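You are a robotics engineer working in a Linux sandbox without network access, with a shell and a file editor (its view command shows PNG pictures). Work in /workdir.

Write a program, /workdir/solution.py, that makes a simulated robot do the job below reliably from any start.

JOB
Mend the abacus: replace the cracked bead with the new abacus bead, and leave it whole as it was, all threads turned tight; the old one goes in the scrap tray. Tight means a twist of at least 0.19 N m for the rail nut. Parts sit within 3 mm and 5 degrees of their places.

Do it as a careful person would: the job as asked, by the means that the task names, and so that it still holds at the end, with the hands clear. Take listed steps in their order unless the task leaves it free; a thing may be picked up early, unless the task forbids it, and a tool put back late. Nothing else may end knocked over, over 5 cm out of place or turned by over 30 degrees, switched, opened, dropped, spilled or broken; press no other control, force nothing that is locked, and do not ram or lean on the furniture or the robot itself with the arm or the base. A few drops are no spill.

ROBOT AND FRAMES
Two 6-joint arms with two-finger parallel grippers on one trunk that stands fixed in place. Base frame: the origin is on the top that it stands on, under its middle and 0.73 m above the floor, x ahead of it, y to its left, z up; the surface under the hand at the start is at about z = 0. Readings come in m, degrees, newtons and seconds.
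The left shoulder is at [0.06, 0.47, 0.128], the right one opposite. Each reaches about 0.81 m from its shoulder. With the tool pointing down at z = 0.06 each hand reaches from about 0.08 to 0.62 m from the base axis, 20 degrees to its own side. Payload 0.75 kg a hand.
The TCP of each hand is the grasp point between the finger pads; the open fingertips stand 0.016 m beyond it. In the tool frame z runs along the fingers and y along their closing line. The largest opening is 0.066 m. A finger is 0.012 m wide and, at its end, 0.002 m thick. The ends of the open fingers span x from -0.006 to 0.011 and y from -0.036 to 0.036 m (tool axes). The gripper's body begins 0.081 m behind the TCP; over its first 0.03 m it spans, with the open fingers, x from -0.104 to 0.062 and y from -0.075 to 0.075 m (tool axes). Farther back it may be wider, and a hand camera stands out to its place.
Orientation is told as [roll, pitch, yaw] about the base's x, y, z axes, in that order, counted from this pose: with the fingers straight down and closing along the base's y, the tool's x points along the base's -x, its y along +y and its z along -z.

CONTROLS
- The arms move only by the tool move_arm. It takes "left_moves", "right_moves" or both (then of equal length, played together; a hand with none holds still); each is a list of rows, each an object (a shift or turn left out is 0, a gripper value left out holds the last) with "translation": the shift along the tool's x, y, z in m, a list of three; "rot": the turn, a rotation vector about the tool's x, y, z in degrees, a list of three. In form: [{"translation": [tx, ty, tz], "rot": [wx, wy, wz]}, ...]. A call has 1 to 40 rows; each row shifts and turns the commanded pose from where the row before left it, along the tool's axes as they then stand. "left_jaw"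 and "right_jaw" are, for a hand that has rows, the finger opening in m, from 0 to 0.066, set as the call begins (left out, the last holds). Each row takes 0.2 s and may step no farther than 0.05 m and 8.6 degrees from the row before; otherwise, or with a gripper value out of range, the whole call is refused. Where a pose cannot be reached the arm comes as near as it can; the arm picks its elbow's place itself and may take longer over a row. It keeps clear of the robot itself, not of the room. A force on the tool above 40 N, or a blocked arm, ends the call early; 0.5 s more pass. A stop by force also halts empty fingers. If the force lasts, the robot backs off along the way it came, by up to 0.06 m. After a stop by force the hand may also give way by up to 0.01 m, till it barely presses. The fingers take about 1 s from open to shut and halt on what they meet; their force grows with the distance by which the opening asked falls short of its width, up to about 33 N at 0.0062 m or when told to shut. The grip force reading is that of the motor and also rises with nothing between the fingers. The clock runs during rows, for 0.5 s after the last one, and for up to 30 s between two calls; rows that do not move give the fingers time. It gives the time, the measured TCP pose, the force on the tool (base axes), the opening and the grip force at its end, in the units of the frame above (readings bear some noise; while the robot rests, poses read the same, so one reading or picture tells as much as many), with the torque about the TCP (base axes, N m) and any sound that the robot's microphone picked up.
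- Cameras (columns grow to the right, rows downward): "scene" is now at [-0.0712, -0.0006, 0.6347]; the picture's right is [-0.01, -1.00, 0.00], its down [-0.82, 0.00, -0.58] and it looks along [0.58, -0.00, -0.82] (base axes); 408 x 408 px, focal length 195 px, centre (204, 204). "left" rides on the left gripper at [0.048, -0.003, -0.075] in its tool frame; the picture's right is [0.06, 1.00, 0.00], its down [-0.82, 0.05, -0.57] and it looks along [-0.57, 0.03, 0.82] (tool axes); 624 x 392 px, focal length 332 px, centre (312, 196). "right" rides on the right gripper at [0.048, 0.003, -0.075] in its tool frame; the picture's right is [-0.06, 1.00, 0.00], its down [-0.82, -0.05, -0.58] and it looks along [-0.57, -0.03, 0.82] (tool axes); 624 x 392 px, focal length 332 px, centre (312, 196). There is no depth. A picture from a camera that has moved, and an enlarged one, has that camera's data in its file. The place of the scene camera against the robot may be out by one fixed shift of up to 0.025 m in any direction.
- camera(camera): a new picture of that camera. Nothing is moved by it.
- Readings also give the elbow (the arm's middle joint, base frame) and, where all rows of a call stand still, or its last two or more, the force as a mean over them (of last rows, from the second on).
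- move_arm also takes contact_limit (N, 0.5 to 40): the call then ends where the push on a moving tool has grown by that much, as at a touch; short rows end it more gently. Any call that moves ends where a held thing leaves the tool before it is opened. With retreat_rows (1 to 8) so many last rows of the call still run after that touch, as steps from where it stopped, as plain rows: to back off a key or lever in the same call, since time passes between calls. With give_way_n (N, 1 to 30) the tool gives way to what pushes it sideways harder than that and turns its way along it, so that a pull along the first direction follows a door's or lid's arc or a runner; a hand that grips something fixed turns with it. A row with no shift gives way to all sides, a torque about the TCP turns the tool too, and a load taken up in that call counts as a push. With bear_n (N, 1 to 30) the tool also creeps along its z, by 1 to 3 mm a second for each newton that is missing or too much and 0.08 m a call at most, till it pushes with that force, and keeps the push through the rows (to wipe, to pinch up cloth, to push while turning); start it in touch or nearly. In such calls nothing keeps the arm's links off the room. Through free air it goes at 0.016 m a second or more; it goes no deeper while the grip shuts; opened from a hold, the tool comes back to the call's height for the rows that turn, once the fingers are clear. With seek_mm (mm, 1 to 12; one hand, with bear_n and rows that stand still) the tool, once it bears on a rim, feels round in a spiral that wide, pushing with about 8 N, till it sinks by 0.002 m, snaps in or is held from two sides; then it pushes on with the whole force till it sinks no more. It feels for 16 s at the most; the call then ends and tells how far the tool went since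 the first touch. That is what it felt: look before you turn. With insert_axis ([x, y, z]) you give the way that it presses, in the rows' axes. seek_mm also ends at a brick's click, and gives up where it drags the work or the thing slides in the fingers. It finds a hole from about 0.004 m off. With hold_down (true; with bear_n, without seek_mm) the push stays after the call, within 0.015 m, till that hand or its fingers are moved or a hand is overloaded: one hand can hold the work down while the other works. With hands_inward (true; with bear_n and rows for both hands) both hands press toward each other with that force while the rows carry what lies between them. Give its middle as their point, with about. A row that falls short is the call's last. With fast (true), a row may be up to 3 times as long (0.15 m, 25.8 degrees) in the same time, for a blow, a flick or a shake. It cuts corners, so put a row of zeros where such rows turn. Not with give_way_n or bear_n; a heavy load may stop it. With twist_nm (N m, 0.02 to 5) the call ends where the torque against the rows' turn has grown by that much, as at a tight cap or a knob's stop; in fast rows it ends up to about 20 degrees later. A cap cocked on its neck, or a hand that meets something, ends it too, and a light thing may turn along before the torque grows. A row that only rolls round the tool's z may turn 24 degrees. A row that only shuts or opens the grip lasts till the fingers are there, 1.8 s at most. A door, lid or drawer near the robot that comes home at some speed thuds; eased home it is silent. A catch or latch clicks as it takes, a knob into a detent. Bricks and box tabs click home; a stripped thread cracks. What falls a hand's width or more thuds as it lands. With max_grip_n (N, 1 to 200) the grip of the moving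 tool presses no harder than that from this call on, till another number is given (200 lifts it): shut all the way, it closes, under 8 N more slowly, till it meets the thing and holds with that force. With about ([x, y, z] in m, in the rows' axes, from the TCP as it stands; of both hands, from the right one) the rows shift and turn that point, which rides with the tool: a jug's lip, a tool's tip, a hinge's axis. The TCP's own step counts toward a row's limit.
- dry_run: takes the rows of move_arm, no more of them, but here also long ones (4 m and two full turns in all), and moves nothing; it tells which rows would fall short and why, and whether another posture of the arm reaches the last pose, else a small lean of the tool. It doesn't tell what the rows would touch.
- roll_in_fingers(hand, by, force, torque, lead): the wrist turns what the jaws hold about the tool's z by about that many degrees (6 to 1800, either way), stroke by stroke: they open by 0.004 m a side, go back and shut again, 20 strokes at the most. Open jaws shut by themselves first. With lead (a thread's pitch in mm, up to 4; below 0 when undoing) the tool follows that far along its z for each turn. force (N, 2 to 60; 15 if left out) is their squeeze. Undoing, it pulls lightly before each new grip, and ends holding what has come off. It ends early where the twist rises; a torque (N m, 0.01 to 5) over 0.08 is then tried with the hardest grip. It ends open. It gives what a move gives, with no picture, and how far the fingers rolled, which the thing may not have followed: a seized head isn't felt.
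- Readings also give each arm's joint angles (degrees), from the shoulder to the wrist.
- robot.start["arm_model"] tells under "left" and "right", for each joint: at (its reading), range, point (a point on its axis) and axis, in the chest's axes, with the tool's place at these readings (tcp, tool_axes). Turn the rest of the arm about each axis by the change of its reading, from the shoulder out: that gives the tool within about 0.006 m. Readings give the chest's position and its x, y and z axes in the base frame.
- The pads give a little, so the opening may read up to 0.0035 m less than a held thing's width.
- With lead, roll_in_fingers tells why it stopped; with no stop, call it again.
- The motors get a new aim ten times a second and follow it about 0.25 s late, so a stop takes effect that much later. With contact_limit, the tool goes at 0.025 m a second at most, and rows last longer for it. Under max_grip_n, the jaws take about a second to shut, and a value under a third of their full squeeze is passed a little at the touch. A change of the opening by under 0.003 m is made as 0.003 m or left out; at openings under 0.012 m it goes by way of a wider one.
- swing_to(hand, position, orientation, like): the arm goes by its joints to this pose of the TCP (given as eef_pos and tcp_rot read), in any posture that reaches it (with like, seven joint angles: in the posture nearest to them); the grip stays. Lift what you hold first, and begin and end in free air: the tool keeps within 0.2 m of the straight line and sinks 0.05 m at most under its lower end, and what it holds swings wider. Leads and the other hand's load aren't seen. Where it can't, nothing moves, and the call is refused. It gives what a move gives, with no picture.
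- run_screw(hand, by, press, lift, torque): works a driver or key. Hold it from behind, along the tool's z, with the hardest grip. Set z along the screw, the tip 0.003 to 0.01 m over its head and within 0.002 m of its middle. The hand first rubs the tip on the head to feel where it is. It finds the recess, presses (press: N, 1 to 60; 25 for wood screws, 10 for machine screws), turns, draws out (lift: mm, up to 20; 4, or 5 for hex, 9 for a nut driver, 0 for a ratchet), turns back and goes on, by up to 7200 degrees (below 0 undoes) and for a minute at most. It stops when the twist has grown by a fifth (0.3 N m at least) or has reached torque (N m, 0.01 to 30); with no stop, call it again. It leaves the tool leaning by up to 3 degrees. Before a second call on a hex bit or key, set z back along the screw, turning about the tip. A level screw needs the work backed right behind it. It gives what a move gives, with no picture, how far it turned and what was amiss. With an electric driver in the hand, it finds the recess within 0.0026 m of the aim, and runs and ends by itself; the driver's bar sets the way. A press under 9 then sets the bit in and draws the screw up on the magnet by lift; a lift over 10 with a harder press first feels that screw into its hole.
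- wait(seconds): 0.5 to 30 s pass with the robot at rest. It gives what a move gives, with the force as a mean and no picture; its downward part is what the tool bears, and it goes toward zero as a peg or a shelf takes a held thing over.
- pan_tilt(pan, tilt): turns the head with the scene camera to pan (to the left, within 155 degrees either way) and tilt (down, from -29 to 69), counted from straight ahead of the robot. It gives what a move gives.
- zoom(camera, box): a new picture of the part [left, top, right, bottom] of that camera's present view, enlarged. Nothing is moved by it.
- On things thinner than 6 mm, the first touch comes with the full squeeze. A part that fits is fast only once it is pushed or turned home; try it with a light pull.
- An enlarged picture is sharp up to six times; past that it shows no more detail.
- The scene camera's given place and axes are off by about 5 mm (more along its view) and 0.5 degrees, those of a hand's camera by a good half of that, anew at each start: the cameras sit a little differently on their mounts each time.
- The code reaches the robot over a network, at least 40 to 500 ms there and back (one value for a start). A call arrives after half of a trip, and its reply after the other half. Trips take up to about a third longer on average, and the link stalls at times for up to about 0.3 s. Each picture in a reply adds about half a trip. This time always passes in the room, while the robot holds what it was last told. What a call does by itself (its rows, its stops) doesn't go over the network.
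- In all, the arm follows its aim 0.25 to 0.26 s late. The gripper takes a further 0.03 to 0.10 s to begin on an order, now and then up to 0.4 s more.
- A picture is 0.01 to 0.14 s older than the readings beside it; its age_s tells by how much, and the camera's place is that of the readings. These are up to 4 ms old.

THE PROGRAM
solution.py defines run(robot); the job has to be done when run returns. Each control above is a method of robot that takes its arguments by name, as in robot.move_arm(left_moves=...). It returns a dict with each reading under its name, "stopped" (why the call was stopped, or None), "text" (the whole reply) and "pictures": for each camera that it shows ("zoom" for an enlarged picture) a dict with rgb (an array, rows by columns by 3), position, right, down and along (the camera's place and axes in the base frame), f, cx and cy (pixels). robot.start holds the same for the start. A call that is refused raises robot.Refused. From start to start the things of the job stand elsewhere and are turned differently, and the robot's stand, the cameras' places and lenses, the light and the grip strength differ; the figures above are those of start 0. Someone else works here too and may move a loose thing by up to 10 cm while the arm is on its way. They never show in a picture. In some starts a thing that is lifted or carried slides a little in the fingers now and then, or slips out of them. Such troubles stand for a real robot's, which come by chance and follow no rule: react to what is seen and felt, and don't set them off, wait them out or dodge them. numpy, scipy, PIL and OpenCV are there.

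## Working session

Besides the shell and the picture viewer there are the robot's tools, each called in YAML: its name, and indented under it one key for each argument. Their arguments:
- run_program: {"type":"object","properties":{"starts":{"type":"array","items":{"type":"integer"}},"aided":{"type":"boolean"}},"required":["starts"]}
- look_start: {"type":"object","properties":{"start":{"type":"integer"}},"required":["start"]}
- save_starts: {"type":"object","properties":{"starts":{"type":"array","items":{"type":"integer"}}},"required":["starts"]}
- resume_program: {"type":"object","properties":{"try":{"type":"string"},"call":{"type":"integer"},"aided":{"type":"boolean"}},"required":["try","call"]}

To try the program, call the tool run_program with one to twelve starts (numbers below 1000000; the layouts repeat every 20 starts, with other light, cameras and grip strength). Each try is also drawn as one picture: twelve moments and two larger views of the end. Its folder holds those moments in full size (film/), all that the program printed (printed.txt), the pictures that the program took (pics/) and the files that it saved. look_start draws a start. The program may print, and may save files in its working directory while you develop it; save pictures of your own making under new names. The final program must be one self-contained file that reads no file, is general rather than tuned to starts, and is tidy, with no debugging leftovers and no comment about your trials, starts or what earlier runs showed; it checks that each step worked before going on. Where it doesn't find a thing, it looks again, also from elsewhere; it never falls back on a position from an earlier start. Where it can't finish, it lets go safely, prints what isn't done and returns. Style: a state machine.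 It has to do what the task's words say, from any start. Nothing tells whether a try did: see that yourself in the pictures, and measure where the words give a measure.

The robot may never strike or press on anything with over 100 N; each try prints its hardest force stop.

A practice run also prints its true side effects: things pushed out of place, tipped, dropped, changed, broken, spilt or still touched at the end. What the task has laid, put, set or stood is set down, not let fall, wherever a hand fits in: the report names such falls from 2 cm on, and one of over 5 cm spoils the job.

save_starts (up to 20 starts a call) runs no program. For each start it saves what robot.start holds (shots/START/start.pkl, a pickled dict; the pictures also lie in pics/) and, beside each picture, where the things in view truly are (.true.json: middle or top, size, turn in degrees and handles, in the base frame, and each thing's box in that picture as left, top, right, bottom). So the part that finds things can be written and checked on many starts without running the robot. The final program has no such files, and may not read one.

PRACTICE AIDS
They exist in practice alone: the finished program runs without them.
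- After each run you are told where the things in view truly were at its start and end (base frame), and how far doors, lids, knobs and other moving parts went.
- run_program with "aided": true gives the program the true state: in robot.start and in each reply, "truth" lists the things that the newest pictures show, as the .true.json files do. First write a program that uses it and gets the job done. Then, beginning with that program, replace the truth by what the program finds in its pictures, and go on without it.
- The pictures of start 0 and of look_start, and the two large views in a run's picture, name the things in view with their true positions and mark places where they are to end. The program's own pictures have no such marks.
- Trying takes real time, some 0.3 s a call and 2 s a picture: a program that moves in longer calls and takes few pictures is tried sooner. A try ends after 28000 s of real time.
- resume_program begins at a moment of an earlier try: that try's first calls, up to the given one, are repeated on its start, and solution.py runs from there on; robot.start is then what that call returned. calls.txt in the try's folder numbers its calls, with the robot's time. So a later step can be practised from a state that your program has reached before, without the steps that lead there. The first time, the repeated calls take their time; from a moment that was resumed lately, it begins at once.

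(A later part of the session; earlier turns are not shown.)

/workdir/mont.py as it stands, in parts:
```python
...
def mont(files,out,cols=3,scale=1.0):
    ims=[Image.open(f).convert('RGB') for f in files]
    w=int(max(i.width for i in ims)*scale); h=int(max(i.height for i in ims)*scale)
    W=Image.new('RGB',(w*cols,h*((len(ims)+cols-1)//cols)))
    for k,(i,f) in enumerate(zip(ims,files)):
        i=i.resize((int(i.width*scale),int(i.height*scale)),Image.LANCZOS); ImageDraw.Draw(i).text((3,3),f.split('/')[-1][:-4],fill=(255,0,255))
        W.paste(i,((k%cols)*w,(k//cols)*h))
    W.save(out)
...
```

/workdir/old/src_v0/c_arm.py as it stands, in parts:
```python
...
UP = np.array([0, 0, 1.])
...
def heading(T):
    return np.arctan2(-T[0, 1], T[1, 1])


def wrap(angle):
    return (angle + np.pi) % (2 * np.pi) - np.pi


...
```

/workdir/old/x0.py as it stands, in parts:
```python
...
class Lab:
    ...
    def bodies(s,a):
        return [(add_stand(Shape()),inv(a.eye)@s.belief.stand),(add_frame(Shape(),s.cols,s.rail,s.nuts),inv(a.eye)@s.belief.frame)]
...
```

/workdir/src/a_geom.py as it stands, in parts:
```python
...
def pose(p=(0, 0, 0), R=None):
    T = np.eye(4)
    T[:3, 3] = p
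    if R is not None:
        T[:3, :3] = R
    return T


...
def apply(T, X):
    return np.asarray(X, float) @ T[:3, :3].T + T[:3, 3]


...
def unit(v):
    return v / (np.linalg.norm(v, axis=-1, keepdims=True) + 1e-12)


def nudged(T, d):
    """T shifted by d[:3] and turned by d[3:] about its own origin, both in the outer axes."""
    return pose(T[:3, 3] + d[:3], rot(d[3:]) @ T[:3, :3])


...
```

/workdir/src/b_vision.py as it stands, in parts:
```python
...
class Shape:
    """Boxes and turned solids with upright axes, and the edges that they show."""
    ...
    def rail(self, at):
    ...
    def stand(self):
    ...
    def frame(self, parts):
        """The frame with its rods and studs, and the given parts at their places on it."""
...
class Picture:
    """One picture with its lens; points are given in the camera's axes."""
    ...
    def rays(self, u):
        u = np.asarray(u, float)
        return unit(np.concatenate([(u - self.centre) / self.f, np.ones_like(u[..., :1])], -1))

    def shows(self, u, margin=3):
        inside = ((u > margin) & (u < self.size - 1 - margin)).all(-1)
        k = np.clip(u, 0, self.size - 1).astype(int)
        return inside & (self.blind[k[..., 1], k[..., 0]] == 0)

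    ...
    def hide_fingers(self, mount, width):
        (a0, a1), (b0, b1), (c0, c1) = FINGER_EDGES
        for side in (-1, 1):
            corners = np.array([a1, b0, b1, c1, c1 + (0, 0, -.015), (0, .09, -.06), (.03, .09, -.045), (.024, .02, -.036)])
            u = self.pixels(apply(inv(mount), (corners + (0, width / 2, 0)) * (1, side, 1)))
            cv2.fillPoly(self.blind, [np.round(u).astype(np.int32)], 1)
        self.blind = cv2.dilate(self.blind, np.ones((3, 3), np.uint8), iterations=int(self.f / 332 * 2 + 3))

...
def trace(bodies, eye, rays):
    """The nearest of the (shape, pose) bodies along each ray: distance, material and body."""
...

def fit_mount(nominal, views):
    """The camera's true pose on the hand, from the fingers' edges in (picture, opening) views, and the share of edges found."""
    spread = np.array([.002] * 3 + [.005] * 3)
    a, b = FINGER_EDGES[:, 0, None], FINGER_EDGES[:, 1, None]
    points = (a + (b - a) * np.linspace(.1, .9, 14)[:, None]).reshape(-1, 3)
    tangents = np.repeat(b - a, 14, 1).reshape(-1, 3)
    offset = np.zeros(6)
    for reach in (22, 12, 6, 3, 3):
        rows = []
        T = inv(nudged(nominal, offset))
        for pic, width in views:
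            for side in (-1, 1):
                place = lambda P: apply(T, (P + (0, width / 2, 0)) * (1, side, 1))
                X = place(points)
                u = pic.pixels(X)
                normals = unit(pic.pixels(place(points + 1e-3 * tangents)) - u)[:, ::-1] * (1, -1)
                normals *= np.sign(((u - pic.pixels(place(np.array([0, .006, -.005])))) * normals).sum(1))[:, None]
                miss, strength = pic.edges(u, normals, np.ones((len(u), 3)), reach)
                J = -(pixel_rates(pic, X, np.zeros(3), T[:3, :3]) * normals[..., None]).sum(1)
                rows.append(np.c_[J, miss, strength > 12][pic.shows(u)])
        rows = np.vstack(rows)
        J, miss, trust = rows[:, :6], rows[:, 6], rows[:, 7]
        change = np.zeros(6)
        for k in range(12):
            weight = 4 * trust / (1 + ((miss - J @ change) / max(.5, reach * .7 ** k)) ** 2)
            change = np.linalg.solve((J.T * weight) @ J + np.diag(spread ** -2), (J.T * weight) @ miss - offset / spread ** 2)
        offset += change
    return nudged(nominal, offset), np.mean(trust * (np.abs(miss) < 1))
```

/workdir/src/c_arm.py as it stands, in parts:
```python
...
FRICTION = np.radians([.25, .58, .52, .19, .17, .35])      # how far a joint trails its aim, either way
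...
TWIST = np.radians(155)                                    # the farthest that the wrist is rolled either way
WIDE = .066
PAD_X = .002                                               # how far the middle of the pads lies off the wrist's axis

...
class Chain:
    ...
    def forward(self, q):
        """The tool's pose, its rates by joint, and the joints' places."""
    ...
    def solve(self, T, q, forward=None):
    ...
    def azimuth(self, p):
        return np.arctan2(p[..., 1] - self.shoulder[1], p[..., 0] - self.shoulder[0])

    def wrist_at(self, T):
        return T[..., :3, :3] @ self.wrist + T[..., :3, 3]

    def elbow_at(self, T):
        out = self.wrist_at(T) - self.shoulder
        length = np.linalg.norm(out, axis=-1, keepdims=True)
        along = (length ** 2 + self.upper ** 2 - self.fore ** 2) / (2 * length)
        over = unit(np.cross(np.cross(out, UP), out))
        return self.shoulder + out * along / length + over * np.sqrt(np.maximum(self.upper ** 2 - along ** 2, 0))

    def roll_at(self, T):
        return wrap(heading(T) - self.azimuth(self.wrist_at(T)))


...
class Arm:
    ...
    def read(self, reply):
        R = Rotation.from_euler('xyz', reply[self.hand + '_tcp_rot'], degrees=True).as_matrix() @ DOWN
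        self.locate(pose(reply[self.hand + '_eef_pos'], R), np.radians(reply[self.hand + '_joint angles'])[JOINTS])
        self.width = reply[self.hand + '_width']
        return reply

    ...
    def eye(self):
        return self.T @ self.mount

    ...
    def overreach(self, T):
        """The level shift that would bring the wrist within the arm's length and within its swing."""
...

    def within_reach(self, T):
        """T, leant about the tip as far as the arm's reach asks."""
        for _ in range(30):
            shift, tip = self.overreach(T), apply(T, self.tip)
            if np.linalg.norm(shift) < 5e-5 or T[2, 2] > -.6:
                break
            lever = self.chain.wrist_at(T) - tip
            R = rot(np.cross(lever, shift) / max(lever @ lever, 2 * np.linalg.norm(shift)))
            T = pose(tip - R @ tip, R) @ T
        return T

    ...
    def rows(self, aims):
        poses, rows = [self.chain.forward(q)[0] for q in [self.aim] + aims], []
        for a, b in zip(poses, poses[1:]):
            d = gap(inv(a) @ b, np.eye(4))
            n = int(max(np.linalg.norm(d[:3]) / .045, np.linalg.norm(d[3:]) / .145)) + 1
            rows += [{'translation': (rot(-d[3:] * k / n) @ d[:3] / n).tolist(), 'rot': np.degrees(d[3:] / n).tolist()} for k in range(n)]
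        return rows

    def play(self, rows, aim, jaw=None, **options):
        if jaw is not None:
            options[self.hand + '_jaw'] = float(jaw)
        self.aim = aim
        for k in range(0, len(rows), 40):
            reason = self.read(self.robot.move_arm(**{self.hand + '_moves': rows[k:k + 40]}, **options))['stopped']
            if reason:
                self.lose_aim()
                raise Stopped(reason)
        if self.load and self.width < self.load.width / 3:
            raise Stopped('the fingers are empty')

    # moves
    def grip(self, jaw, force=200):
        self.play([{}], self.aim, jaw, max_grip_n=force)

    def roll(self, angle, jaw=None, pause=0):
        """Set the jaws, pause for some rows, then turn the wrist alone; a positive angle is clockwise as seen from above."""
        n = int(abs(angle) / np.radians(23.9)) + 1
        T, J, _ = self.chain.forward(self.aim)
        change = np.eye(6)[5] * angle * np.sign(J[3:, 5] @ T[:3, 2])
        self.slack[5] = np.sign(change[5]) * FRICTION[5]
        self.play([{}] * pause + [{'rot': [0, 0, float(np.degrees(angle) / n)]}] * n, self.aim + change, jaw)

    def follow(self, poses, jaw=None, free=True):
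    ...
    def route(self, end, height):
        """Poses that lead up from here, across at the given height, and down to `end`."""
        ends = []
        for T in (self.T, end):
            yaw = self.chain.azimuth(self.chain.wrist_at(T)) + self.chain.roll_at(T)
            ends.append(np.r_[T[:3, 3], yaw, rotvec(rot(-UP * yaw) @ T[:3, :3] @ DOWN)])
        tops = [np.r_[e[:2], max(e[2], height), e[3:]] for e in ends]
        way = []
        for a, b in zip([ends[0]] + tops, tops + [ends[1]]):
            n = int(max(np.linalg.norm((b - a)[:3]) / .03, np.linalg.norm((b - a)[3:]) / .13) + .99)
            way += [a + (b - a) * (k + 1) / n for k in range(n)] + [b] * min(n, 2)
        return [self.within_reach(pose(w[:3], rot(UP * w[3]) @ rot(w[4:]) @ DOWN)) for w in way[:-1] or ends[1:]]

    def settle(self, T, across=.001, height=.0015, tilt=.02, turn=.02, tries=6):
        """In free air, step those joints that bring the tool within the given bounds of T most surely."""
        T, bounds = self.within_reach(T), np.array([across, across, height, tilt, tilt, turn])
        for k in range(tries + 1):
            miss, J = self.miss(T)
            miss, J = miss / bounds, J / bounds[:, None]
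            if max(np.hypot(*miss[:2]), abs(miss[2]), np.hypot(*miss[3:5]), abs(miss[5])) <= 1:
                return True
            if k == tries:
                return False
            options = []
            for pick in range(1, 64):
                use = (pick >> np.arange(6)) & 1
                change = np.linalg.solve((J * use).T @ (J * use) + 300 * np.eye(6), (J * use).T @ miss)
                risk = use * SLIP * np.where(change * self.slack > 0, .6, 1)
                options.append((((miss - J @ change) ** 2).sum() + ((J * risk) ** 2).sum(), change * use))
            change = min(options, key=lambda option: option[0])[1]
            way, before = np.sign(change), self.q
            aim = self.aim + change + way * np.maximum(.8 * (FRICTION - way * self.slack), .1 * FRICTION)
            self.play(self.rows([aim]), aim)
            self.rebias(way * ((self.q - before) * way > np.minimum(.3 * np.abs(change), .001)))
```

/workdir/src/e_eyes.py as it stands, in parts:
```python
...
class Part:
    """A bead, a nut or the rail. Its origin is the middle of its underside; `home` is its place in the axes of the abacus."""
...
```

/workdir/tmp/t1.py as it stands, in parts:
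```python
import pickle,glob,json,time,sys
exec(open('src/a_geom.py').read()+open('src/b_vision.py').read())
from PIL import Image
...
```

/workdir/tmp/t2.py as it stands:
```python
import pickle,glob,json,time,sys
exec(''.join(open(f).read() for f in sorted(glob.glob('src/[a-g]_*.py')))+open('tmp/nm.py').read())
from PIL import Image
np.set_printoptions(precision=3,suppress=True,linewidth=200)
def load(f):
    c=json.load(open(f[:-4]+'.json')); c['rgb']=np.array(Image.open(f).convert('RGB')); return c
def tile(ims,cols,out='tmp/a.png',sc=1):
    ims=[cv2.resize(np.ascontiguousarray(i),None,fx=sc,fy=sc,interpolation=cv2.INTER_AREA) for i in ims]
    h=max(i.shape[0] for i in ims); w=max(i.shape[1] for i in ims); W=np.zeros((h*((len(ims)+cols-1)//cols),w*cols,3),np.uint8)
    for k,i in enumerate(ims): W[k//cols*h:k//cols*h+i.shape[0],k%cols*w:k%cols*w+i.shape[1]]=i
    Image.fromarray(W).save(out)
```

```bash
cd /workdir; for r in runs/011_* runs/012_*; do echo $r stud $(grep -c ' stud ' $r/log.txt) none $(grep -c 'stud None' $r/log.txt) sight $(grep -c ' sight' $r/log.txt) F $(grep -c 'sight False' $r/log.txt) gauge $(grep -c ' gauge' $r/log.txt) F $(grep -c 'gauge False' $r/log.txt) onframe $(grep -c on_frame $r/log.txt) N $(grep -c 'on_frame None' $r/log.txt) table $(grep -c on_table $r/log.txt) F $(grep -c 'on_table False' $r/log.txt); done; grep -h ROLL runs/012_*/log.txt | cut -c1-420 | head -3; grep -h "STOP" runs/011_*/log.txt runs/012_*/log.txt | cut -c1-140 | sort -k3 | head -30; for s in 4 6 14; do grep " stud " runs/011_start$s/log.txt | sed 's/.*stud //' | awk '{gsub(/[\[\]]/,""); printf "%s ", $NF}'; echo; done
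```

```text
runs/011_start0 stud 26 none 0 sight 38 F 0 gauge 12 F 0 onframe 2 N 0 table 10 F 5
runs/011_start14 stud 45 none 0 sight 83 F 0 gauge 105 F 7 onframe 32 N 6 table 31 F 0
runs/011_start4 stud 34 none 0 sight 55 F 0 gauge 49 F 5 onframe 14 N 5 table 23 F 0
runs/011_start6 stud 37 none 0 sight 55 F 0 gauge 48 F 3 onframe 14 N 5 table 27 F 0
runs/012_start0 stud 21 none 2 sight 37 F 0 gauge 41 F 0 onframe 29 N 0 table 0 F 0
runs/012_start12 stud 16 none 2 sight 27 F 0 gauge 22 F 0 onframe 16 N 0 table 0 F 0
runs/012_start14 stud 20 none 0 sight 38 F 0 gauge 46 F 0 onframe 31 N 0 table 0 F 0
runs/012_start3 stud 24 none 1 sight 42 F 0 gauge 58 F 0 onframe 43 N 0 table 0 F 0
runs/012_start4 stud 24 none 0 sight 44 F 0 gauge 48 F 0 onframe 33 N 0 table 0 F 0
runs/012_start5 stud 13 none 2 sight 16 F 0 gauge 1 F 0 onframe 1 N 0 table 0 F 0
 516.5 ROLL 13s [ 0.49  0.   -0.69] [ -0.21   0.24 -26.1 ] the twist at the wrist rose to the torque asked for fingers rolled: 8.0 strokes: 2 stopped: the twist at the wrist rose to the torque asked for ['stopped', 'text', 'time_s', 'left_eef_pos', 'left_tcp_rot', 'left_force', 'left_mean force', 'left_moment', 'left_width', 'left_gripper_force', 'left_joint angles', 'left_elbow', 'right_eef_pos', 'right_tcp_rot', 'r
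 570.8 ROLL 14s [1.9  0.79 0.24] [ 0.05  0.18 16.96] the twist at the wrist rose to the torque asked for fingers rolled: 30.0 strokes: 2 stopped: the twist at the wrist rose to the torque asked for ['stopped', 'text', 'time_s', 'left_eef_pos', 'left_tcp_rot', 'left_force', 'left_mean force', 'left_moment', 'left_width', 'left_gripper_force', 'left_joint angles', 'left_elbow', 'right_eef_pos', 'right_tcp_rot', 'right_
 428.3    STOP stopped in row 1 (left hand): the force on the tool passed its limit at 43 N (the readings are from after the stop); the comm
 412.0    STOP stopped in row 1 (left hand): the force on the tool passed its limit at 49 N (the readings are from after the stop); the comm
 617.5    STOP stopped in row 1 (left hand): the held thing left the tool; the commanded pose is now the measured one w 0.0
 404.3    STOP stopped in row 1 (right hand): the arm was blocked (hand on something outside); the commanded pose is now the measured one w 
 179.3    STOP stopped in row 12 (left hand): the held thing left the tool; the commanded pose is now the measured one w 0.0
 238.6    STOP stopped in row 13 (left hand): the force on the tool passed its limit at 47 N (the readings are from after the stop); the com
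  76.2    STOP stopped in row 13 (left hand): the force on the tool passed its limit at 53 N (the readings are from after the stop); the com
  52.0    STOP stopped in row 13 (left hand): the force on the tool passed its limit at 59 N (the readings are from after the stop); the com
 240.2    STOP stopped in row 2 (left hand): it sank and bears again, or is held from two sides; the commanded pose is now the measured one 
 243.6    STOP stopped in row 2 (left hand): it sank and bears again, or is held from two sides; the commanded pose is now the measured one 
 309.0    STOP stopped in row 2 (left hand): it sank and bears again, or is held from two sides; the commanded pose is now the measured one 
 348.2    STOP stopped in row 2 (left hand): it sank and bears again, or is held from two sides; the commanded pose is now the measured one 
 371.9    STOP stopped in row 2 (left hand): it sank and bears again, or is held from two sides; the commanded pose is now the measured one 
 393.3    STOP stopped in row 2 (left hand): it sank and bears again, or is held from two sides; the commanded pose is now the measured one 
 400.3    STOP stopped in row 2 (left hand): it sank and bears again, or is held from two sides; the commanded pose is now the measured one 
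 726.0    STOP stopped in row 5 (left hand): the held thing left the tool; the commanded pose is now the measured one w 0.0
 464.6    STOP stopped in row 6 (left hand): the held thing left the tool; the commanded pose is now the measured one w 0.0
 706.4    STOP stopped in row 7 (left hand): the held thing left the tool; the commanded pose is now the measured one w 0.0
 516.5    STOP the twist at the wrist rose to the torque asked for w 0.036
 570.8    STOP the twist at the wrist rose to the torque asked for w 0.0362
1016.5    STOP the twist at the wrist rose to the torque asked for w 0.0387
1029.5    STOP the twist at the wrist rose to the torque asked for w 0.0656
 839.0    STOP the twist at the wrist rose to the torque asked for w 0.066
1427.5    STOP the twist at the wrist rose to the torque asked for w 0.066
-0.56 -0.63 0.04 1.12 1.76 2.46 3.17 3.89 4.91 5.36 -0.92 -0.75 -0.21 0.86 1.5 2.22 3.42 4.2 4.72 5.38 5.15 4.45 3.85 2.86 2.18 1.68 1.01 5.27 4.6 3.42 2.91 2.34 1.65 0.41 
-0.46 -0.56 -0.1 0.14 0.92 1.7 2.43 3.29 4.08 4.68 5.37 -0.54 -0.75 -0.38 0.62 0.71 1.07 1.98 2.67 3.55 4.12 5.22 5.33 5.67 4.77 3.78 3.23 2.48 1.81 0.65 5.02 4.46 3.91 3.12 2.16 1.45 0.68 
-0.6 -0.47 0.04 0.8 1.77 2.42 3.17 4.03 4.46 5.33 5.25 -0.33 -0.99 -0.36 -0.01 -0.07 0.72 1.4 2.18 3.06 3.77 4.7 4.92 4.84 5.13 5. 4.88 4.46 4.97 4.94 5.24 5.07 4.25 3.78 2.74 1.97 1.1 4.98 4.06 3.68 2.89 2. 1.75 1.76 -0.01 
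```

```bash
cd /workdir
cp -r src old/src_ctx3
python3 - <<'EOF'
import re
def sub(f, a, b, n=1):
    s = open(f).read(); assert s.count(a) >= 1, (f, a[:60]); assert n == 0 or s.count(a) == n, (f, a[:60], s.count(a))
    open(f, 'w').write(s.replace(a, b))
f = 'src/c_arm.py'
sub(f, '''    def roll_at(self, T):
        return wrap(heading(T) - self.azimuth(self.wrist_at(T)))
''', '''    def wrist_angles(self, T):
        """How far the forearm is rolled, the wrist is bent and the hand is rolled at a tool pose."""
        wrist = self.wrist_at(T)
        forearm = unit(wrist - self.elbow_at(T))
        hinge = unit(np.cross(forearm, T[..., :3, 2]))
        x, y = ((hinge * T[..., :3, k]).sum(-1) for k in (0, 1))
        level_hinge = unit(np.cross(UP, wrist - self.shoulder))
        return np.arccos((hinge * level_hinge).sum(-1)), np.arccos((forearm * T[..., :3, 2]).sum(-1)), np.arctan2(-x, y)

    def roll_at(self, T):
        return self.wrist_angles(T)[2]
''')
sub(f, '''    def within_reach(self, T):''', '''    def reaches(self, T):
        """Whether the arm takes up a tool pose as it is, with its joints well inside their ranges."""
        forearm, bend, roll = self.chain.wrist_angles(T)
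        roomy = np.linalg.norm(self.chain.wrist_at(T) - self.chain.shoulder, axis=-1) > .2
        return (np.linalg.norm(self.overreach(T), axis=-1) < .001) & roomy & (forearm < 1.2) & (bend > .4) & (bend < 2.05) & (np.abs(roll) < TWIST)

    def within_reach(self, T):''')
sub(f, "options[self.hand + '_jaw'] = float(jaw)", "options[self.hand + '_jaw'] = float(min(jaw, WIDE))")
sub(f, '''    def grip(self, jaw, force=200):
        self.play([{}], self.aim, jaw, max_grip_n=force)

    def roll(self, angle, jaw=None, pause=0):
        """Set the jaws, pause for some rows, then turn the wrist alone; a positive angle is clockwise as seen from above."""
        n = int(abs(angle) / np.radians(23.9)) + 1
        T, J, _ = self.chain.forward(self.aim)
        change = np.eye(6)[5] * angle * np.sign(J[3:, 5] @ T[:3, 2])
        self.slack[5] = np.sign(change[5]) * FRICTION[5]
        self.play([{}] * pause + [{'rot': [0, 0, float(np.degrees(angle) / n)]}] * n, self.aim + change, jaw)
''', '''    def open(self, jaw):
        self.play([{}], self.aim, jaw, max_grip_n=FULL_GRIP)

    def shut(self, force=FULL_GRIP):
        """Shut the fingers, with each joint's aim amid its slack, where the joint stands firmest."""
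        aim, self.slack = self.aim - self.slack, np.zeros(6)
        self.play(self.rows([aim]) + [{}] * 4, aim, 0, max_grip_n=force)

    def roll_to(self, yaw):
        """Turn the wrist alone, within its range, till the camera looks toward `yaw`."""
        now = self.chain.roll_at(self.T)
        angle = now - wrap(now + yaw - heading(self.T))
        n = int(abs(angle) / np.radians(23.9)) + 1
        T, J, _ = self.chain.forward(self.aim)
        change = np.eye(6)[5] * angle * np.sign(J[3:, 5] @ T[:3, 2])
        self.slack[5] = np.sign(change[5]) * FRICTION[5]
        self.play([{'rot': [0, 0, float(np.degrees(angle) / n)]}] * n, self.aim + change)

    def wring(self, torque):
        """Turn what lies between the fingers on its thread; True if it held against this torque. The hand ends open."""
        lag = self.aim - self.q
        reason = self.read(self.robot.roll_in_fingers(hand=self.hand, by=360, force=20, torque=torque, lead=1))['stopped'] or ''
        self.aim = self.q + lag
        return 'rose to the torque' in reason
''')
sub(f, "WIDE = .066\n", "WIDE, FULL_GRIP = .066, 200\n")
sub(f, "        tops = [np.r_[e[:2], max(e[2], height), e[3:]] for e in ends]\n",
       "        tops = [np.r_[e[:2], max(e[2], height), e[3], e[4:] / max(1, np.linalg.norm(e[4:]) / .36)] for e in ends]\n")
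sub(f, '''"""Poses that lead up from here, across at the given height, and down to `end`."""''', '''"""Poses that lead up from here, across at the given height with little lean, and down to `end`."""''')
sub(f, '''        T, bounds = self.within_reach(T), np.array([across, across, height, tilt, tilt, turn])
''', '''        T, bounds, bias = self.within_reach(T), np.array([across, across, height, tilt, tilt, turn]), self.bias
''')
sub(f, '''            if k == tries:
                return False
''', '''            if k == tries or np.abs(self.bias - bias).max() > .016:
                return False
''')
s = open(f).read()
s += '''
    def slide_in(self, T):
        """Work a load that rests on a tip toward T, in small steps mostly of the wrist; True once it has sunk below T."""
        pushes = 0
        for _ in range(12):
            miss, J = self.miss(self.within_reach(T))
            if miss[2] > .003:
                return True
            off = np.hypot(*miss[:2])
            push = pushes < 5 and (off < .0012 or miss[2] < 0)
            pushes += push
            shift, A = np.r_[unit(miss[:2]) * min(.0025, 1.5 * off), -.001 * push], np.r_[J[:3], .03 * J[3:]]
            change = np.linalg.solve(A.T @ A + np.diag([.003, .03, .03, .0003, .0003, .003]), J[:3].T @ shift)
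            change *= np.linalg.norm(shift) / (np.linalg.norm(J[:3] @ change) + 1e-9)
            change[5] += (miss[5] - J[5] @ change) / J[5, 5]
            self.play(self.rows([self.aim + change]), self.aim + change)
        return False
'''
open(f, 'w').write(s)

f = 'src/b_vision.py'
sub(f, '''"""The camera's true pose on the hand, from the fingers' edges in (picture, opening) views, and the share of edges found."""''', '''"""The camera's true pose on the hand, from the edges of the wide open fingers in its pictures."""''')
sub(f, "def fit_mount(nominal, views):", "def fit_mount(nominal, pictures, opening):")
sub(f, "for pic, width in views:", "for pic in pictures:")
sub(f, "place = lambda P: apply(T, (P + (0, width / 2, 0)) * (1, side, 1))", "place = lambda P: apply(T, (P + (0, opening / 2, 0)) * (1, side, 1))")
sub(f, "edges of the wide open fingers", "edges of the fingers")
sub(f, "    return nudged(nominal, offset), np.mean(trust * (np.abs(miss) < 1))", "    return nudged(nominal, offset)")
EOF
grep -n "left_width\|right_width" -r shots/*/start.pkl 2>/dev/null | head -1; python3 - <<'EOF'
import pickle,glob
print(sorted({(round(s['left_width'],3), round(s['right_width'],3)) for s in (pickle.load(open(f,'rb')) for f in glob.glob('/workdir/shots/*/start.pkl'))}))
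EOF
```

```text
[(0.066, 0.066)]
```

```bash
cd /workdir; for s in 0 12 3 5; do echo == $s; grep -v "fit v\|like" runs/012_start$s/log.txt | cut -c1-130 | awk '/SEARCH/{f=1} f' | grep -v "line\|settle" | head -14; done; grep -n "SEARCH\|STOP\|scan" runs/011_start14/log.txt | cut -c1-160
```

```text
== 0
 523.2 SEARCH far rail nut left
 530.8    travel left [288.  10. 258.] yaw -0 lean 17 top 258 miss [0.55 1.07 0.59]
 530.8     sight True [335.25 101.24] 269.99
 530.8     stud None
 535.5    travel left [250. 420. 320.] yaw -17 lean 0 top 320 miss [-0.05  0.46 -1.4 ]
 535.5     scan v079 tray [ 312.66 -204.98] []
 535.5     scan v079 tray [ 312.66 -204.98] []
 535.5     scan v079 tray [ 313.6  -205.04] []
 542.9    travel left [460. 208. 226.] yaw -120 lean 17 top 315 miss [-0.89 -0.2  -1.15]
 542.9     scan v080 tray [ 313.6  -205.04] []
 551.4    travel left [250. 420. 320.] yaw -17 lean 0 top 320 miss [ 0.32 -0.22 -0.81]
 555.0    travel right [296. -54. 281.] yaw 75 lean 23 top 316 miss [-0.14 -0.1   0.97]
 555.0     sight True [338.01 103.19] 270.32
 560.7    travel right [ 235. -543.  221.] yaw -30 lean 6 top 283 miss [-1.02  0.83  0.54]
== 12
 419.4 SEARCH far rail nut right
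 422.6    travel right [270. -47. 265.] yaw 180 lean 6 top 265 miss [-1.69 -0.02 -1.29]
 422.6     sight True [242.95  44.37] 269.11
 422.6     stud None
 429.7    travel right [ 250. -420.  320.] yaw 17 lean 1 top 320 miss [-0.63 -0.3   1.76]
 429.7     scan v057 tray [ 305.2  -167.78] []
 429.7     scan v057 tray [ 305.2  -167.78] []
 429.7     scan v057 tray [ 306.24 -168.5 ] []
 436.6    travel right [ 247. -165.  236.] yaw 75 lean 22 top 309 miss [-1.97  2.79  4.98]
 436.6     scan v058 tray [ 306.24 -168.5 ] []
 444.7    travel right [ 274. -564.  226.] yaw -0 lean 17 top 231 miss [-0.21 -0.83  0.95]
 444.7     scan v059 tray [ 306.24 -168.5 ] []
 444.7 FINISH far rail nut right
 448.0    travel right [ 250. -420.  320.] yaw 17 lean 0 top 320 miss [ 1.85  0.31 -1.63]
== 3
== 5
 194.0 SEARCH far rail nut left
 201.1    travel left [295.  58. 269.] yaw -0 lean 6 top 269 miss [ 0.02 -0.2  -2.39]
 201.1     sight True [326.74 152.96] 269.78
 201.1     stud None
 205.6    travel left [250. 420. 320.] yaw -17 lean 0 top 320 miss [ 1.02 -0.26 -1.21]
 205.6     scan v031 tray [229.38 -59.34] []
 205.6     scan v031 tray [228.91 -55.06] []
 205.6     scan v031 tray [229.62 -59.2 ] []
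 211.1    travel left [375. 207. 227.] yaw -45 lean 6 top 311 miss [-0.12 -3.01  2.9 ]
 211.1     scan v032 tray [229.62 -59.2 ] []
 211.1 FINISH far rail nut left
 217.9    travel left [250. 420. 320.] yaw -17 lean 0 top 320 miss [ 1.29  0.5  -2.42]
 217.9 REPORT far rail nut left
5:   8.9     scan v011 tray [333.96 -96.86] []
6:   8.9     scan v011 tray [333.96 -96.86] []
7:   8.9     scan v011 tray [334.64 -96.87] []
21:  24.0 SEARCH new bead left
23:  29.8     scan v017 tray [334.32 -90.77] [('new bead', array([ 98.84, -97.58]))]
24:  29.8     scan v017 tray [334.32 -90.77] [('new bead', array([ 98.84, -97.58]))]
25:  29.8     scan v017 tray [334.89 -90.87] [('new bead', array([ 98.84, -97.58]))]
583: 706.4    STOP stopped in row 7 (left hand): the held thing left the tool; the commanded pose is now the measured one w 0.0
588: 712.4 SEARCH near rail nut left
590: 714.2     scan v115 tray [334.89 -90.87] [('near rail nut', array([277.7 , 353.75])), ('far rail nut', array([388.52,  45.88]))]
602: 726.0    STOP stopped in row 5 (left hand): the held thing left the tool; the commanded pose is now the measured one w 0.0
607: 731.9 SEARCH near rail nut left
609: 733.8     scan v118 tray [334.89 -90.87] [('near rail nut', array([278.75, 351.34])), ('far rail nut', array([388.52,  45.88]))]
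1201:1427.5    STOP the twist at the wrist rose to the torque asked for w 0.066
```

```bash
cd /workdir; cat mont.py | head -20; python3 -c "
from mont import mont
mont(['runs/012_start0/v079.jpg','runs/012_start0/v080.jpg','runs/012_start12/v053.jpg','runs/012_start12/v058.jpg','runs/012_start5/v027.jpg','runs/012_start5/v032.jpg'],'tmp/a.png',3,.8)"; grep -v "fit v\|like" runs/011_start14/log.txt | cut -c1-150 | awk '$1>655 && $1<735' | grep -v settle | head -50
```

```text
import sys,glob
from PIL import Image, ImageDraw
def mont(files,out,cols=3,scale=1.0):
    ims=[Image.open(f).convert('RGB') for f in files]
    w=int(max(i.width for i in ims)*scale); h=int(max(i.height for i in ims)*scale)
    W=Image.new('RGB',(w*cols,h*((len(ims)+cols-1)//cols)))
    for k,(i,f) in enumerate(zip(ims,files)):
        i=i.resize((int(i.width*scale),int(i.height*scale)),Image.LANCZOS); ImageDraw.Draw(i).text((3,3),f.split('/')[-1][:-4],fill=(255,0,255))
        W.paste(i,((k%cols)*w,(k//cols)*h))
    W.save(out)
if __name__=='__main__':
    d=glob.glob('runs/'+sys.argv[1])[0]; cols=int(sys.argv[2]); sc=float(sys.argv[3])
    fs=[glob.glob(f'{d}/pics/{int(n):03d}_*.png')[0] for n in sys.argv[4:]]
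    mont(fs,'tmp/a.png',cols,sc)
 658.0    travel left [466.  62.  58.] yaw -61 lean 1 top 215 miss [-0.15 -0.18 -1.05]
 658.0     on_table True [466.52  64.45] -60.5
 659.9     line [468.  63.  32.] miss [ 0.67  2.17 -0.73] [ 0.07 -0.01  0.49]
 659.9     on_table True [466.64  64.5 ] -60.5
 661.6     line [468.  63.  18.] miss [ 0.96  0.56 -1.84] [-0.14 -0.25 -0.04]
 666.1     grip 0 () w 0.0295
 668.0     line [468.  63.  58.] miss [ 1.03 -4.51 11.1 ] [-1.13 -0.93 -0.54]
 668.0     gauge True [-0.87  0.01 -3.16] [-0.1  -0.75 -0.43]
 668.0 PUT_ON rail left
 673.6    travel left [156. 100. 202.] yaw -90 lean 2 top 215 miss [-1.32 -2.76  5.81]
 673.6     gauge True [-0.77 -0.02 -3.21] [-0.02 -0.72 -0.41]
 673.6     sight True [187.86 101.25] 270.13
 675.4     line [188. 100. 198.] miss [-1.69 -0.14  2.28] [-0.18  0.13 -0.01]
 676.4     line [188. 100. 192.] miss [1.89 0.22 1.8 ] [-0.28 -0.17  0.  ]
 676.4     gauge True [-0.79 -0.02 -3.19] [-0.04 -0.73 -0.42]
 686.8     line [188. 100. 180.] miss [0.02 1.19 0.47] [ 0.12 -0.17  0.04]
 686.8     gauge True [-0.76 -0.02 -3.22] [-0.06 -0.68 -0.42]
 686.8     on_frame None belief [  0.62   0.72 166.04]
 688.8     line [188. 100. 161.] miss [-0.07  0.77 -2.45] [ 0.28 -0.05  0.1 ]
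 688.8     gauge True [-0.76 -0.02 -3.18] [-0.08 -0.08 -0.44]
 688.8     on_frame None belief [  0.5    0.87 149.51]
 690.8     grip 0.044 () w 0.0445
 692.2     line [188. 100. 201.] miss [-0.22  1.26 -0.43] [ 0.29  0.2  -0.  ]
 692.2 PICK_UP near rail nut left
 697.1    travel left [278. 351.  57.] yaw -75 lean 0 top 215 miss [-0.32 -0.42  2.49]
 697.1     on_table True [278.05 352.08] -74.4
 699.1     line [278. 352.  32.] miss [ 0.71  1.29 -0.47] [ 0.07 -0.03  0.32]
 699.1     on_table True [277.96 352.43] -74.9
 700.9     line [278. 352.  17.] miss [0.05 0.04 0.39] [-0.11 -0.01 -0.04]
 702.1     grip 0 () w 0.0242
 703.9     line [278. 352.  57.] miss [ 0.01  0.42 -2.31] [-0.05  0.18 -0.26]
 703.9     gauge True [-0.42  0.01 -0.37] [-0.   -0.44  0.  ]
 703.9 PUT_ON near rail nut left
 706.4    STOP stopped in row 7 (left hand): the held thing left the tool; the commanded pose is now the measured one w 0.0
 706.4 RECOVER near rail nut left
 710.1     grip 0.039 () w 0.039
 711.6     line [276. 352. 243.] miss [ 0.91  0.4  -4.06] [ 0.28  0.5  -0.11]
 712.4     set_aim [ 0.  0.  0.  0. -0.  0.]
 712.4 SEARCH near rail nut left
 714.2    travel left [279. 348. 224.] yaw -90 lean 17 top 242 miss [0.36 0.12 2.64]
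 714.2     scan v115 tray [334.89 -90.87] [('near rail nut', array([277.7 , 353.75])), ('far rail nut', array([388.52,  45.88]))]
 714.2 PICK_UP near rail nut left
 717.5    travel left [278. 354.  58.] yaw -75 lean 0 top 194 miss [-2.31  0.39 -0.28]
 717.5     on_table True [278.17 354.37] -75.0
 719.5     line [278. 354.  32.] miss [ 1.6   0.53 -1.3 ] [-0.07  0.02  0.18]
 719.5     on_table True [278.75 354.1 ] -75.1
 721.3     line [279. 354.  18.] miss [0.47 1.01 1.3 ] [-0.03  0.    0.22]
 724.1     grip 0 () w 0.0227
 726.0    STOP stopped in row 5 (left hand): the held thing left the tool; the commanded pose is now the measured one w 0.0
 726.0 RECOVER near rail nut left
```

View /workdir/tmp/a.png

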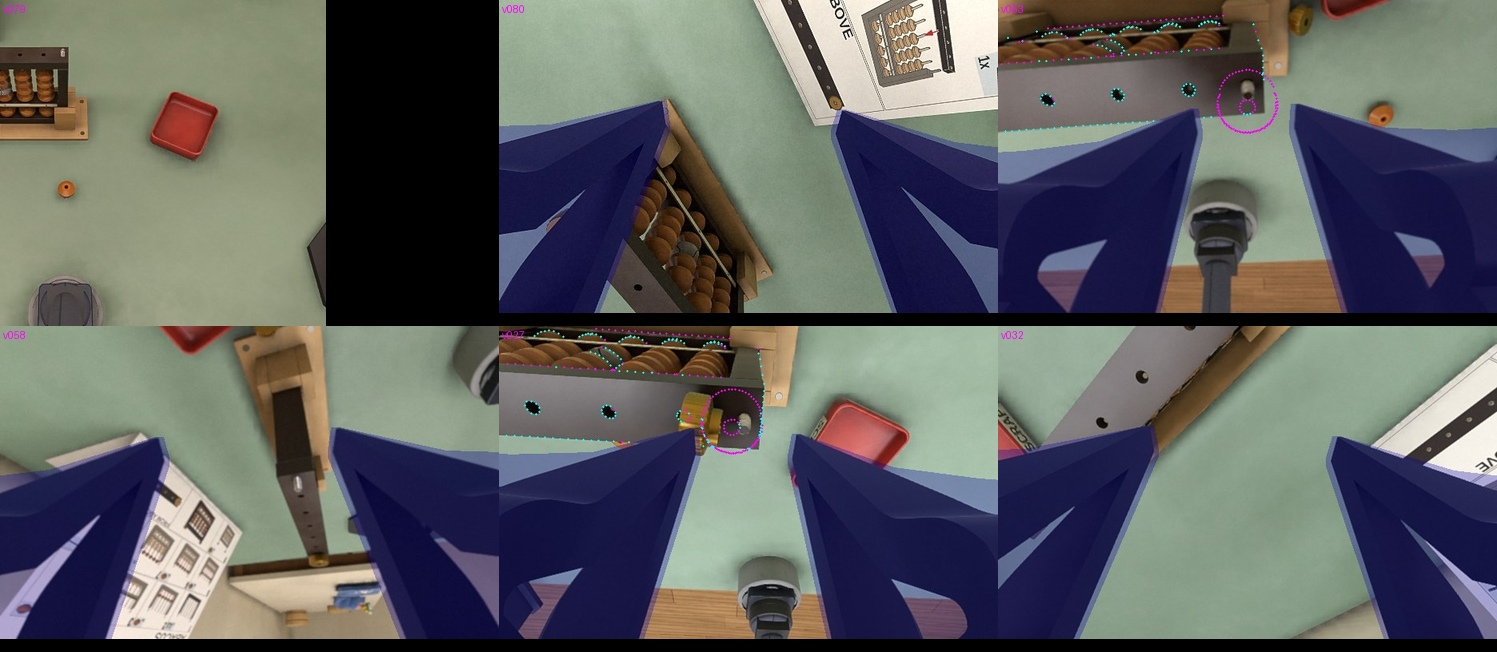

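```bash
cd /workdir; cat tmp/nm.py; ls runs/011_start4/pics | head -5; cat > tmp/t3.py <<'EOF'
exec(open('tmp/t2.py').read())
def shots(run):
    recs, x = pickle.load(open(f'runs/{run}/log.pkl','rb'))
    files = sorted(f for f in glob.glob(f'runs/{run}/pics/*.png') if 'left' in f or 'right' in f)
    pos = np.array([json.load(open(f[:-4]+'.json'))['position'] for f in files]); k = 0; out = []
    for r in recs:
        while np.linalg.norm(pos[k]-r[2][:3,3]) > 1e-6 or r[1] not in files[k]: k += 1
        out.append((files[k], r)); k = min(k+1, len(files)-1)
    return out
def open_shot(f, r):
    pic = Picture(load(f)); pic.hide_fingers(r[3], r[4]); return pic
EOF
cat > tmp/col.py <<'EOF'
exec(open('tmp/t3.py').read())
names = 'TABLE DARK WOOD BEAD BRASS STEEL CANE GREY HOLE PLAIN'.split()
S = {m: [] for m in (DARK, WOOD, BEAD, BRASS, GREY)}
for run in ['011_start0','011_start4','011_start6','011_start14','012_start3','012_start12','012_start5']:
    per = {m: [] for m in S}
    for f, r in shots(run)[2::4]:
        pic = open_shot(f, r); eye = r[5] @ r[3]; bodies = [(Shape().stand(), inv(eye) @ r[6])]
        sh = Shape().frame([Part(k,'',h) for k,w,h,ri,T in r[9] if w == 'abacus']); bodies.append((sh, inv(eye) @ r[6]))
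        for k,w,h,ri,T in r[9]:
            if w == 'table': bodies.append((Part(k,'',h).shape, inv(eye) @ T))
            if w == 'stud': bodies.append((Part(k,'',h).shape, inv(eye) @ r[6] @ pose(h + UP*ri)))
        if r[8]: bodies.append((Part(r[8],'',(0,0,0)).shape, inv(r[3]) @ r[7]))
        u = np.stack(np.meshgrid(np.arange(0,624,4), np.arange(0,392,4)), -1)
        mat = trace(bodies, np.zeros(3), pic.rays(u.reshape(-1,2)))[1].reshape(u.shape[:2]); mat[~pic.shows(u)] = 0
        for m in S:
            v = u[ndimage.binary_erosion(mat == m, iterations=1)]
            if len(v) > 6:
                c = np.c_[pic.red[v[:,1],v[:,0]], pic.blue[v[:,1],v[:,0]], pic.light[v[:,1],v[:,0]]]
                per[m].append(c[np.random.default_rng(0).integers(len(c), size=60)])
    print(run)
    for m in S:
        if per[m]:
            c = np.vstack(per[m]); S[m].append(c)
            print('  %-6s' % names[m], 'red', np.percentile(c[:,0],[10,50,90]).round(2), 'blue', np.percentile(c[:,1],[10,50,90]).round(2), 'light', np.percentile(c[:,2],[10,50,90]).round(2))
im = np.full((600,600,3),255,np.uint8); col = {DARK:(0,0,0),WOOD:(0,160,0),BEAD:(255,0,0),BRASS:(230,180,0),GREY:(0,0,255)}
for m in S:
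    c = np.vstack(S[m]); c = c[np.random.default_rng(0).integers(len(c), size=3000)]
    for a,b,_ in c: cv2.circle(im,(int(a*400+100),int(-b*300+100)),1,col[m],-1)
for t in np.arange(-.2,1.8,.2):
    cv2.putText(im,'%.1f'%t,(int(t*400+100),12),0,.4,(0,0,0)); cv2.putText(im,'%.1f'%-t,(0,int(t*300+100)),0,.4,(0,0,0))
Image.fromarray(im).save('tmp/a.png')
EOF
python3 tmp/col.py 2>&1 | tail -45
```

```text
def nominal_mount(hand):
    side = 1 if hand == 'left' else -1
    right, along = unit(np.array([.06 * side, .9982, 0])), np.array([-.5737, .0345 * side, .8184])
    along = unit(along - right * (along @ right))
    return pose((.0476, -.0028 * side, -.076), np.array([right, np.cross(along, right), along]).T)


000_left.json
000_left.png
000_right.json
000_right.png
000_scene.json
011_start0
  DARK   red [0.17 0.22 0.45] blue [-0.26  0.07  0.12] light [-2.15 -0.9  -0.44]
  WOOD   red [0.31 0.35 0.42] blue [-0.42 -0.24 -0.15] light [-1.03 -0.28  0.  ]
  BEAD   red [0.5  0.58 0.65] blue [-0.75 -0.5  -0.29] light [-1.14 -0.76 -0.37]
  BRASS  red [0.23 0.4  0.49] blue [-1.04 -0.82 -0.52] light [-1.23 -0.72  0.1 ]
  GREY   red [0.19 0.22 0.24] blue [-0.11 -0.07  0.06] light [-1.23 -0.85 -0.31]
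011_start4
  DARK   red [0.12 0.22 0.46] blue [-0.3  -0.02  0.13] light [-1.88 -1.   -0.45]
  WOOD   red [0.31 0.35 0.42] blue [-0.43 -0.26 -0.16] light [-1.05 -0.34 -0.  ]
  BEAD   red [0.48 0.58 0.65] blue [-0.74 -0.52 -0.25] light [-1.14 -0.81 -0.41]
  BRASS  red [0.26 0.42 0.44] blue [-0.96 -0.8  -0.58] light [-0.88 -0.62 -0.05]
  GREY   red [0.19 0.21 0.24] blue [-0.11 -0.08  0.02] light [-1.   -0.81 -0.46]
011_start6
  DARK   red [0.18 0.24 0.45] blue [-0.26  0.07  0.13] light [-1.99 -1.   -0.52]
  WOOD   red [0.32 0.37 0.43] blue [-0.4  -0.25 -0.15] light [-1.11 -0.42 -0.04]
  BEAD   red [0.51 0.59 0.65] blue [-0.68 -0.46 -0.33] light [-1.26 -0.87 -0.44]
  BRASS  red [0.26 0.44 0.51] blue [-1.06 -0.83 -0.61] light [-1.36 -0.83 -0.16]
  GREY   red [0.18 0.22 0.24] blue [-0.09 -0.06  0.08] light [-1.26 -0.96 -0.52]
Traceback (most recent call last):
  File "/workdir/tmp/col.py", line 6, in <module>
    for f, r in shots(run)[2::4]:
                ~~~~~^^^^^
  File "<string>", line 7, in shots
IndexError: index 202 is out of bounds for axis 0 with size 202
```

View /workdir/tmp/a.png

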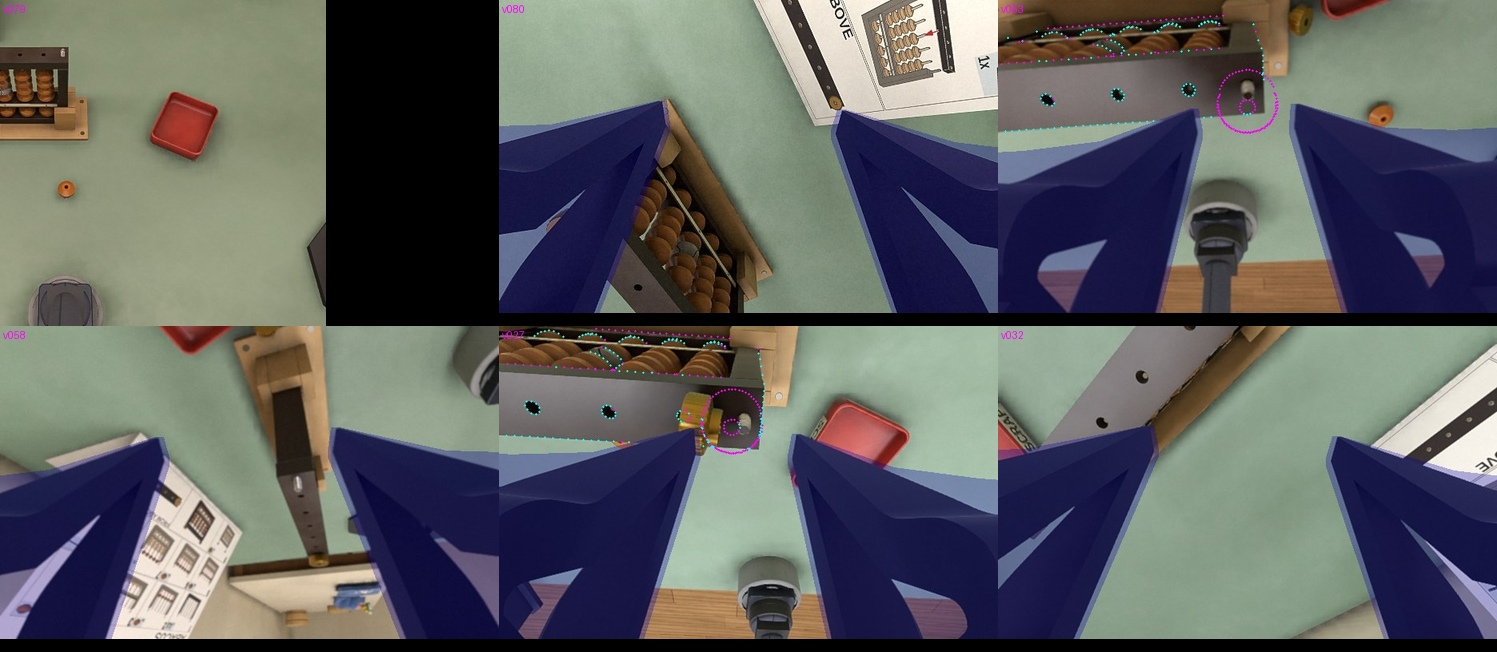

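```bash
cd /workdir; python3 - <<'EOF'
s=open('tmp/t3.py').read()
s=s.replace("while np.linalg.norm(pos[k]-r[2][:3,3]) > 1e-6 or r[1] not in files[k]: k += 1","while k < len(files) and (np.linalg.norm(pos[k]-r[2][:3,3]) > 1e-6 or r[1] not in files[k]): k += 1\n        if k >= len(files): break").replace("k = min(k+1, len(files)-1)","k += 1")
open('tmp/t3.py','w').write(s)
EOF
python3 tmp/col.py 2>&1 | tail -22
```

```text
  WOOD   red [0.31 0.35 0.42] blue [-0.43 -0.23 -0.16] light [-1.1  -0.43 -0.09]
  BEAD   red [0.5  0.57 0.64] blue [-0.69 -0.49 -0.36] light [-1.39 -1.05 -0.64]
  BRASS  red [0.27 0.43 0.47] blue [-0.99 -0.85 -0.62] light [-1.1  -0.76 -0.34]
  GREY   red [0.2  0.22 0.25] blue [-0.13 -0.1  -0.01] light [-1.41 -1.04 -0.78]
012_start3
  DARK   red [0.16 0.31 0.39] blue [-0.17 -0.07  0.07] light [-1.91 -1.47 -0.91]
  WOOD   red [0.3  0.32 0.4 ] blue [-0.38 -0.19 -0.15] light [-1.13 -0.31 -0.13]
  BEAD   red [0.48 0.55 0.59] blue [-0.59 -0.45 -0.37] light [-1.42 -1.07 -0.82]
  BRASS  red [0.24 0.43 0.5 ] blue [-1.04 -0.82 -0.55] light [-1.52 -0.94 -0.76]
  GREY   red [0.2  0.22 0.24] blue [-0.11 -0.09 -0.08] light [-1.31 -1.06 -0.84]
012_start12
  DARK   red [0.17 0.2  0.34] blue [-0.13  0.11  0.13] light [-1.6  -0.57 -0.32]
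  WOOD   red [0.34 0.39 0.43] blue [-0.43 -0.29 -0.18] light [-1.15 -0.67 -0.21]
  BEAD   red [0.52 0.57 0.61] blue [-0.58 -0.47 -0.38] light [-1.27 -0.97 -0.72]
  BRASS  red [0.29 0.51 0.62] blue [-1.11 -0.97 -0.57] light [-1.83 -1.23 -0.64]
  GREY   red [0.21 0.23 0.25] blue [-0.1  -0.08 -0.07] light [-1.15 -0.91 -0.67]
012_start5
  DARK   red [0.14 0.19 0.41] blue [-0.2   0.07  0.13] light [-2.2  -0.84 -0.48]
  WOOD   red [0.31 0.35 0.41] blue [-0.42 -0.24 -0.17] light [-1.15 -0.44 -0.15]
  BEAD   red [0.5  0.55 0.59] blue [-0.61 -0.47 -0.38] light [-1.39 -1.03 -0.79]
  BRASS  red [0.17 0.44 0.51] blue [-1.06 -0.84 -0.33] light [-1.35 -0.9  -0.66]
  GREY   red [0.2  0.22 0.24] blue [-0.11 -0.1  -0.08] light [-1.26 -0.94 -0.78]
```

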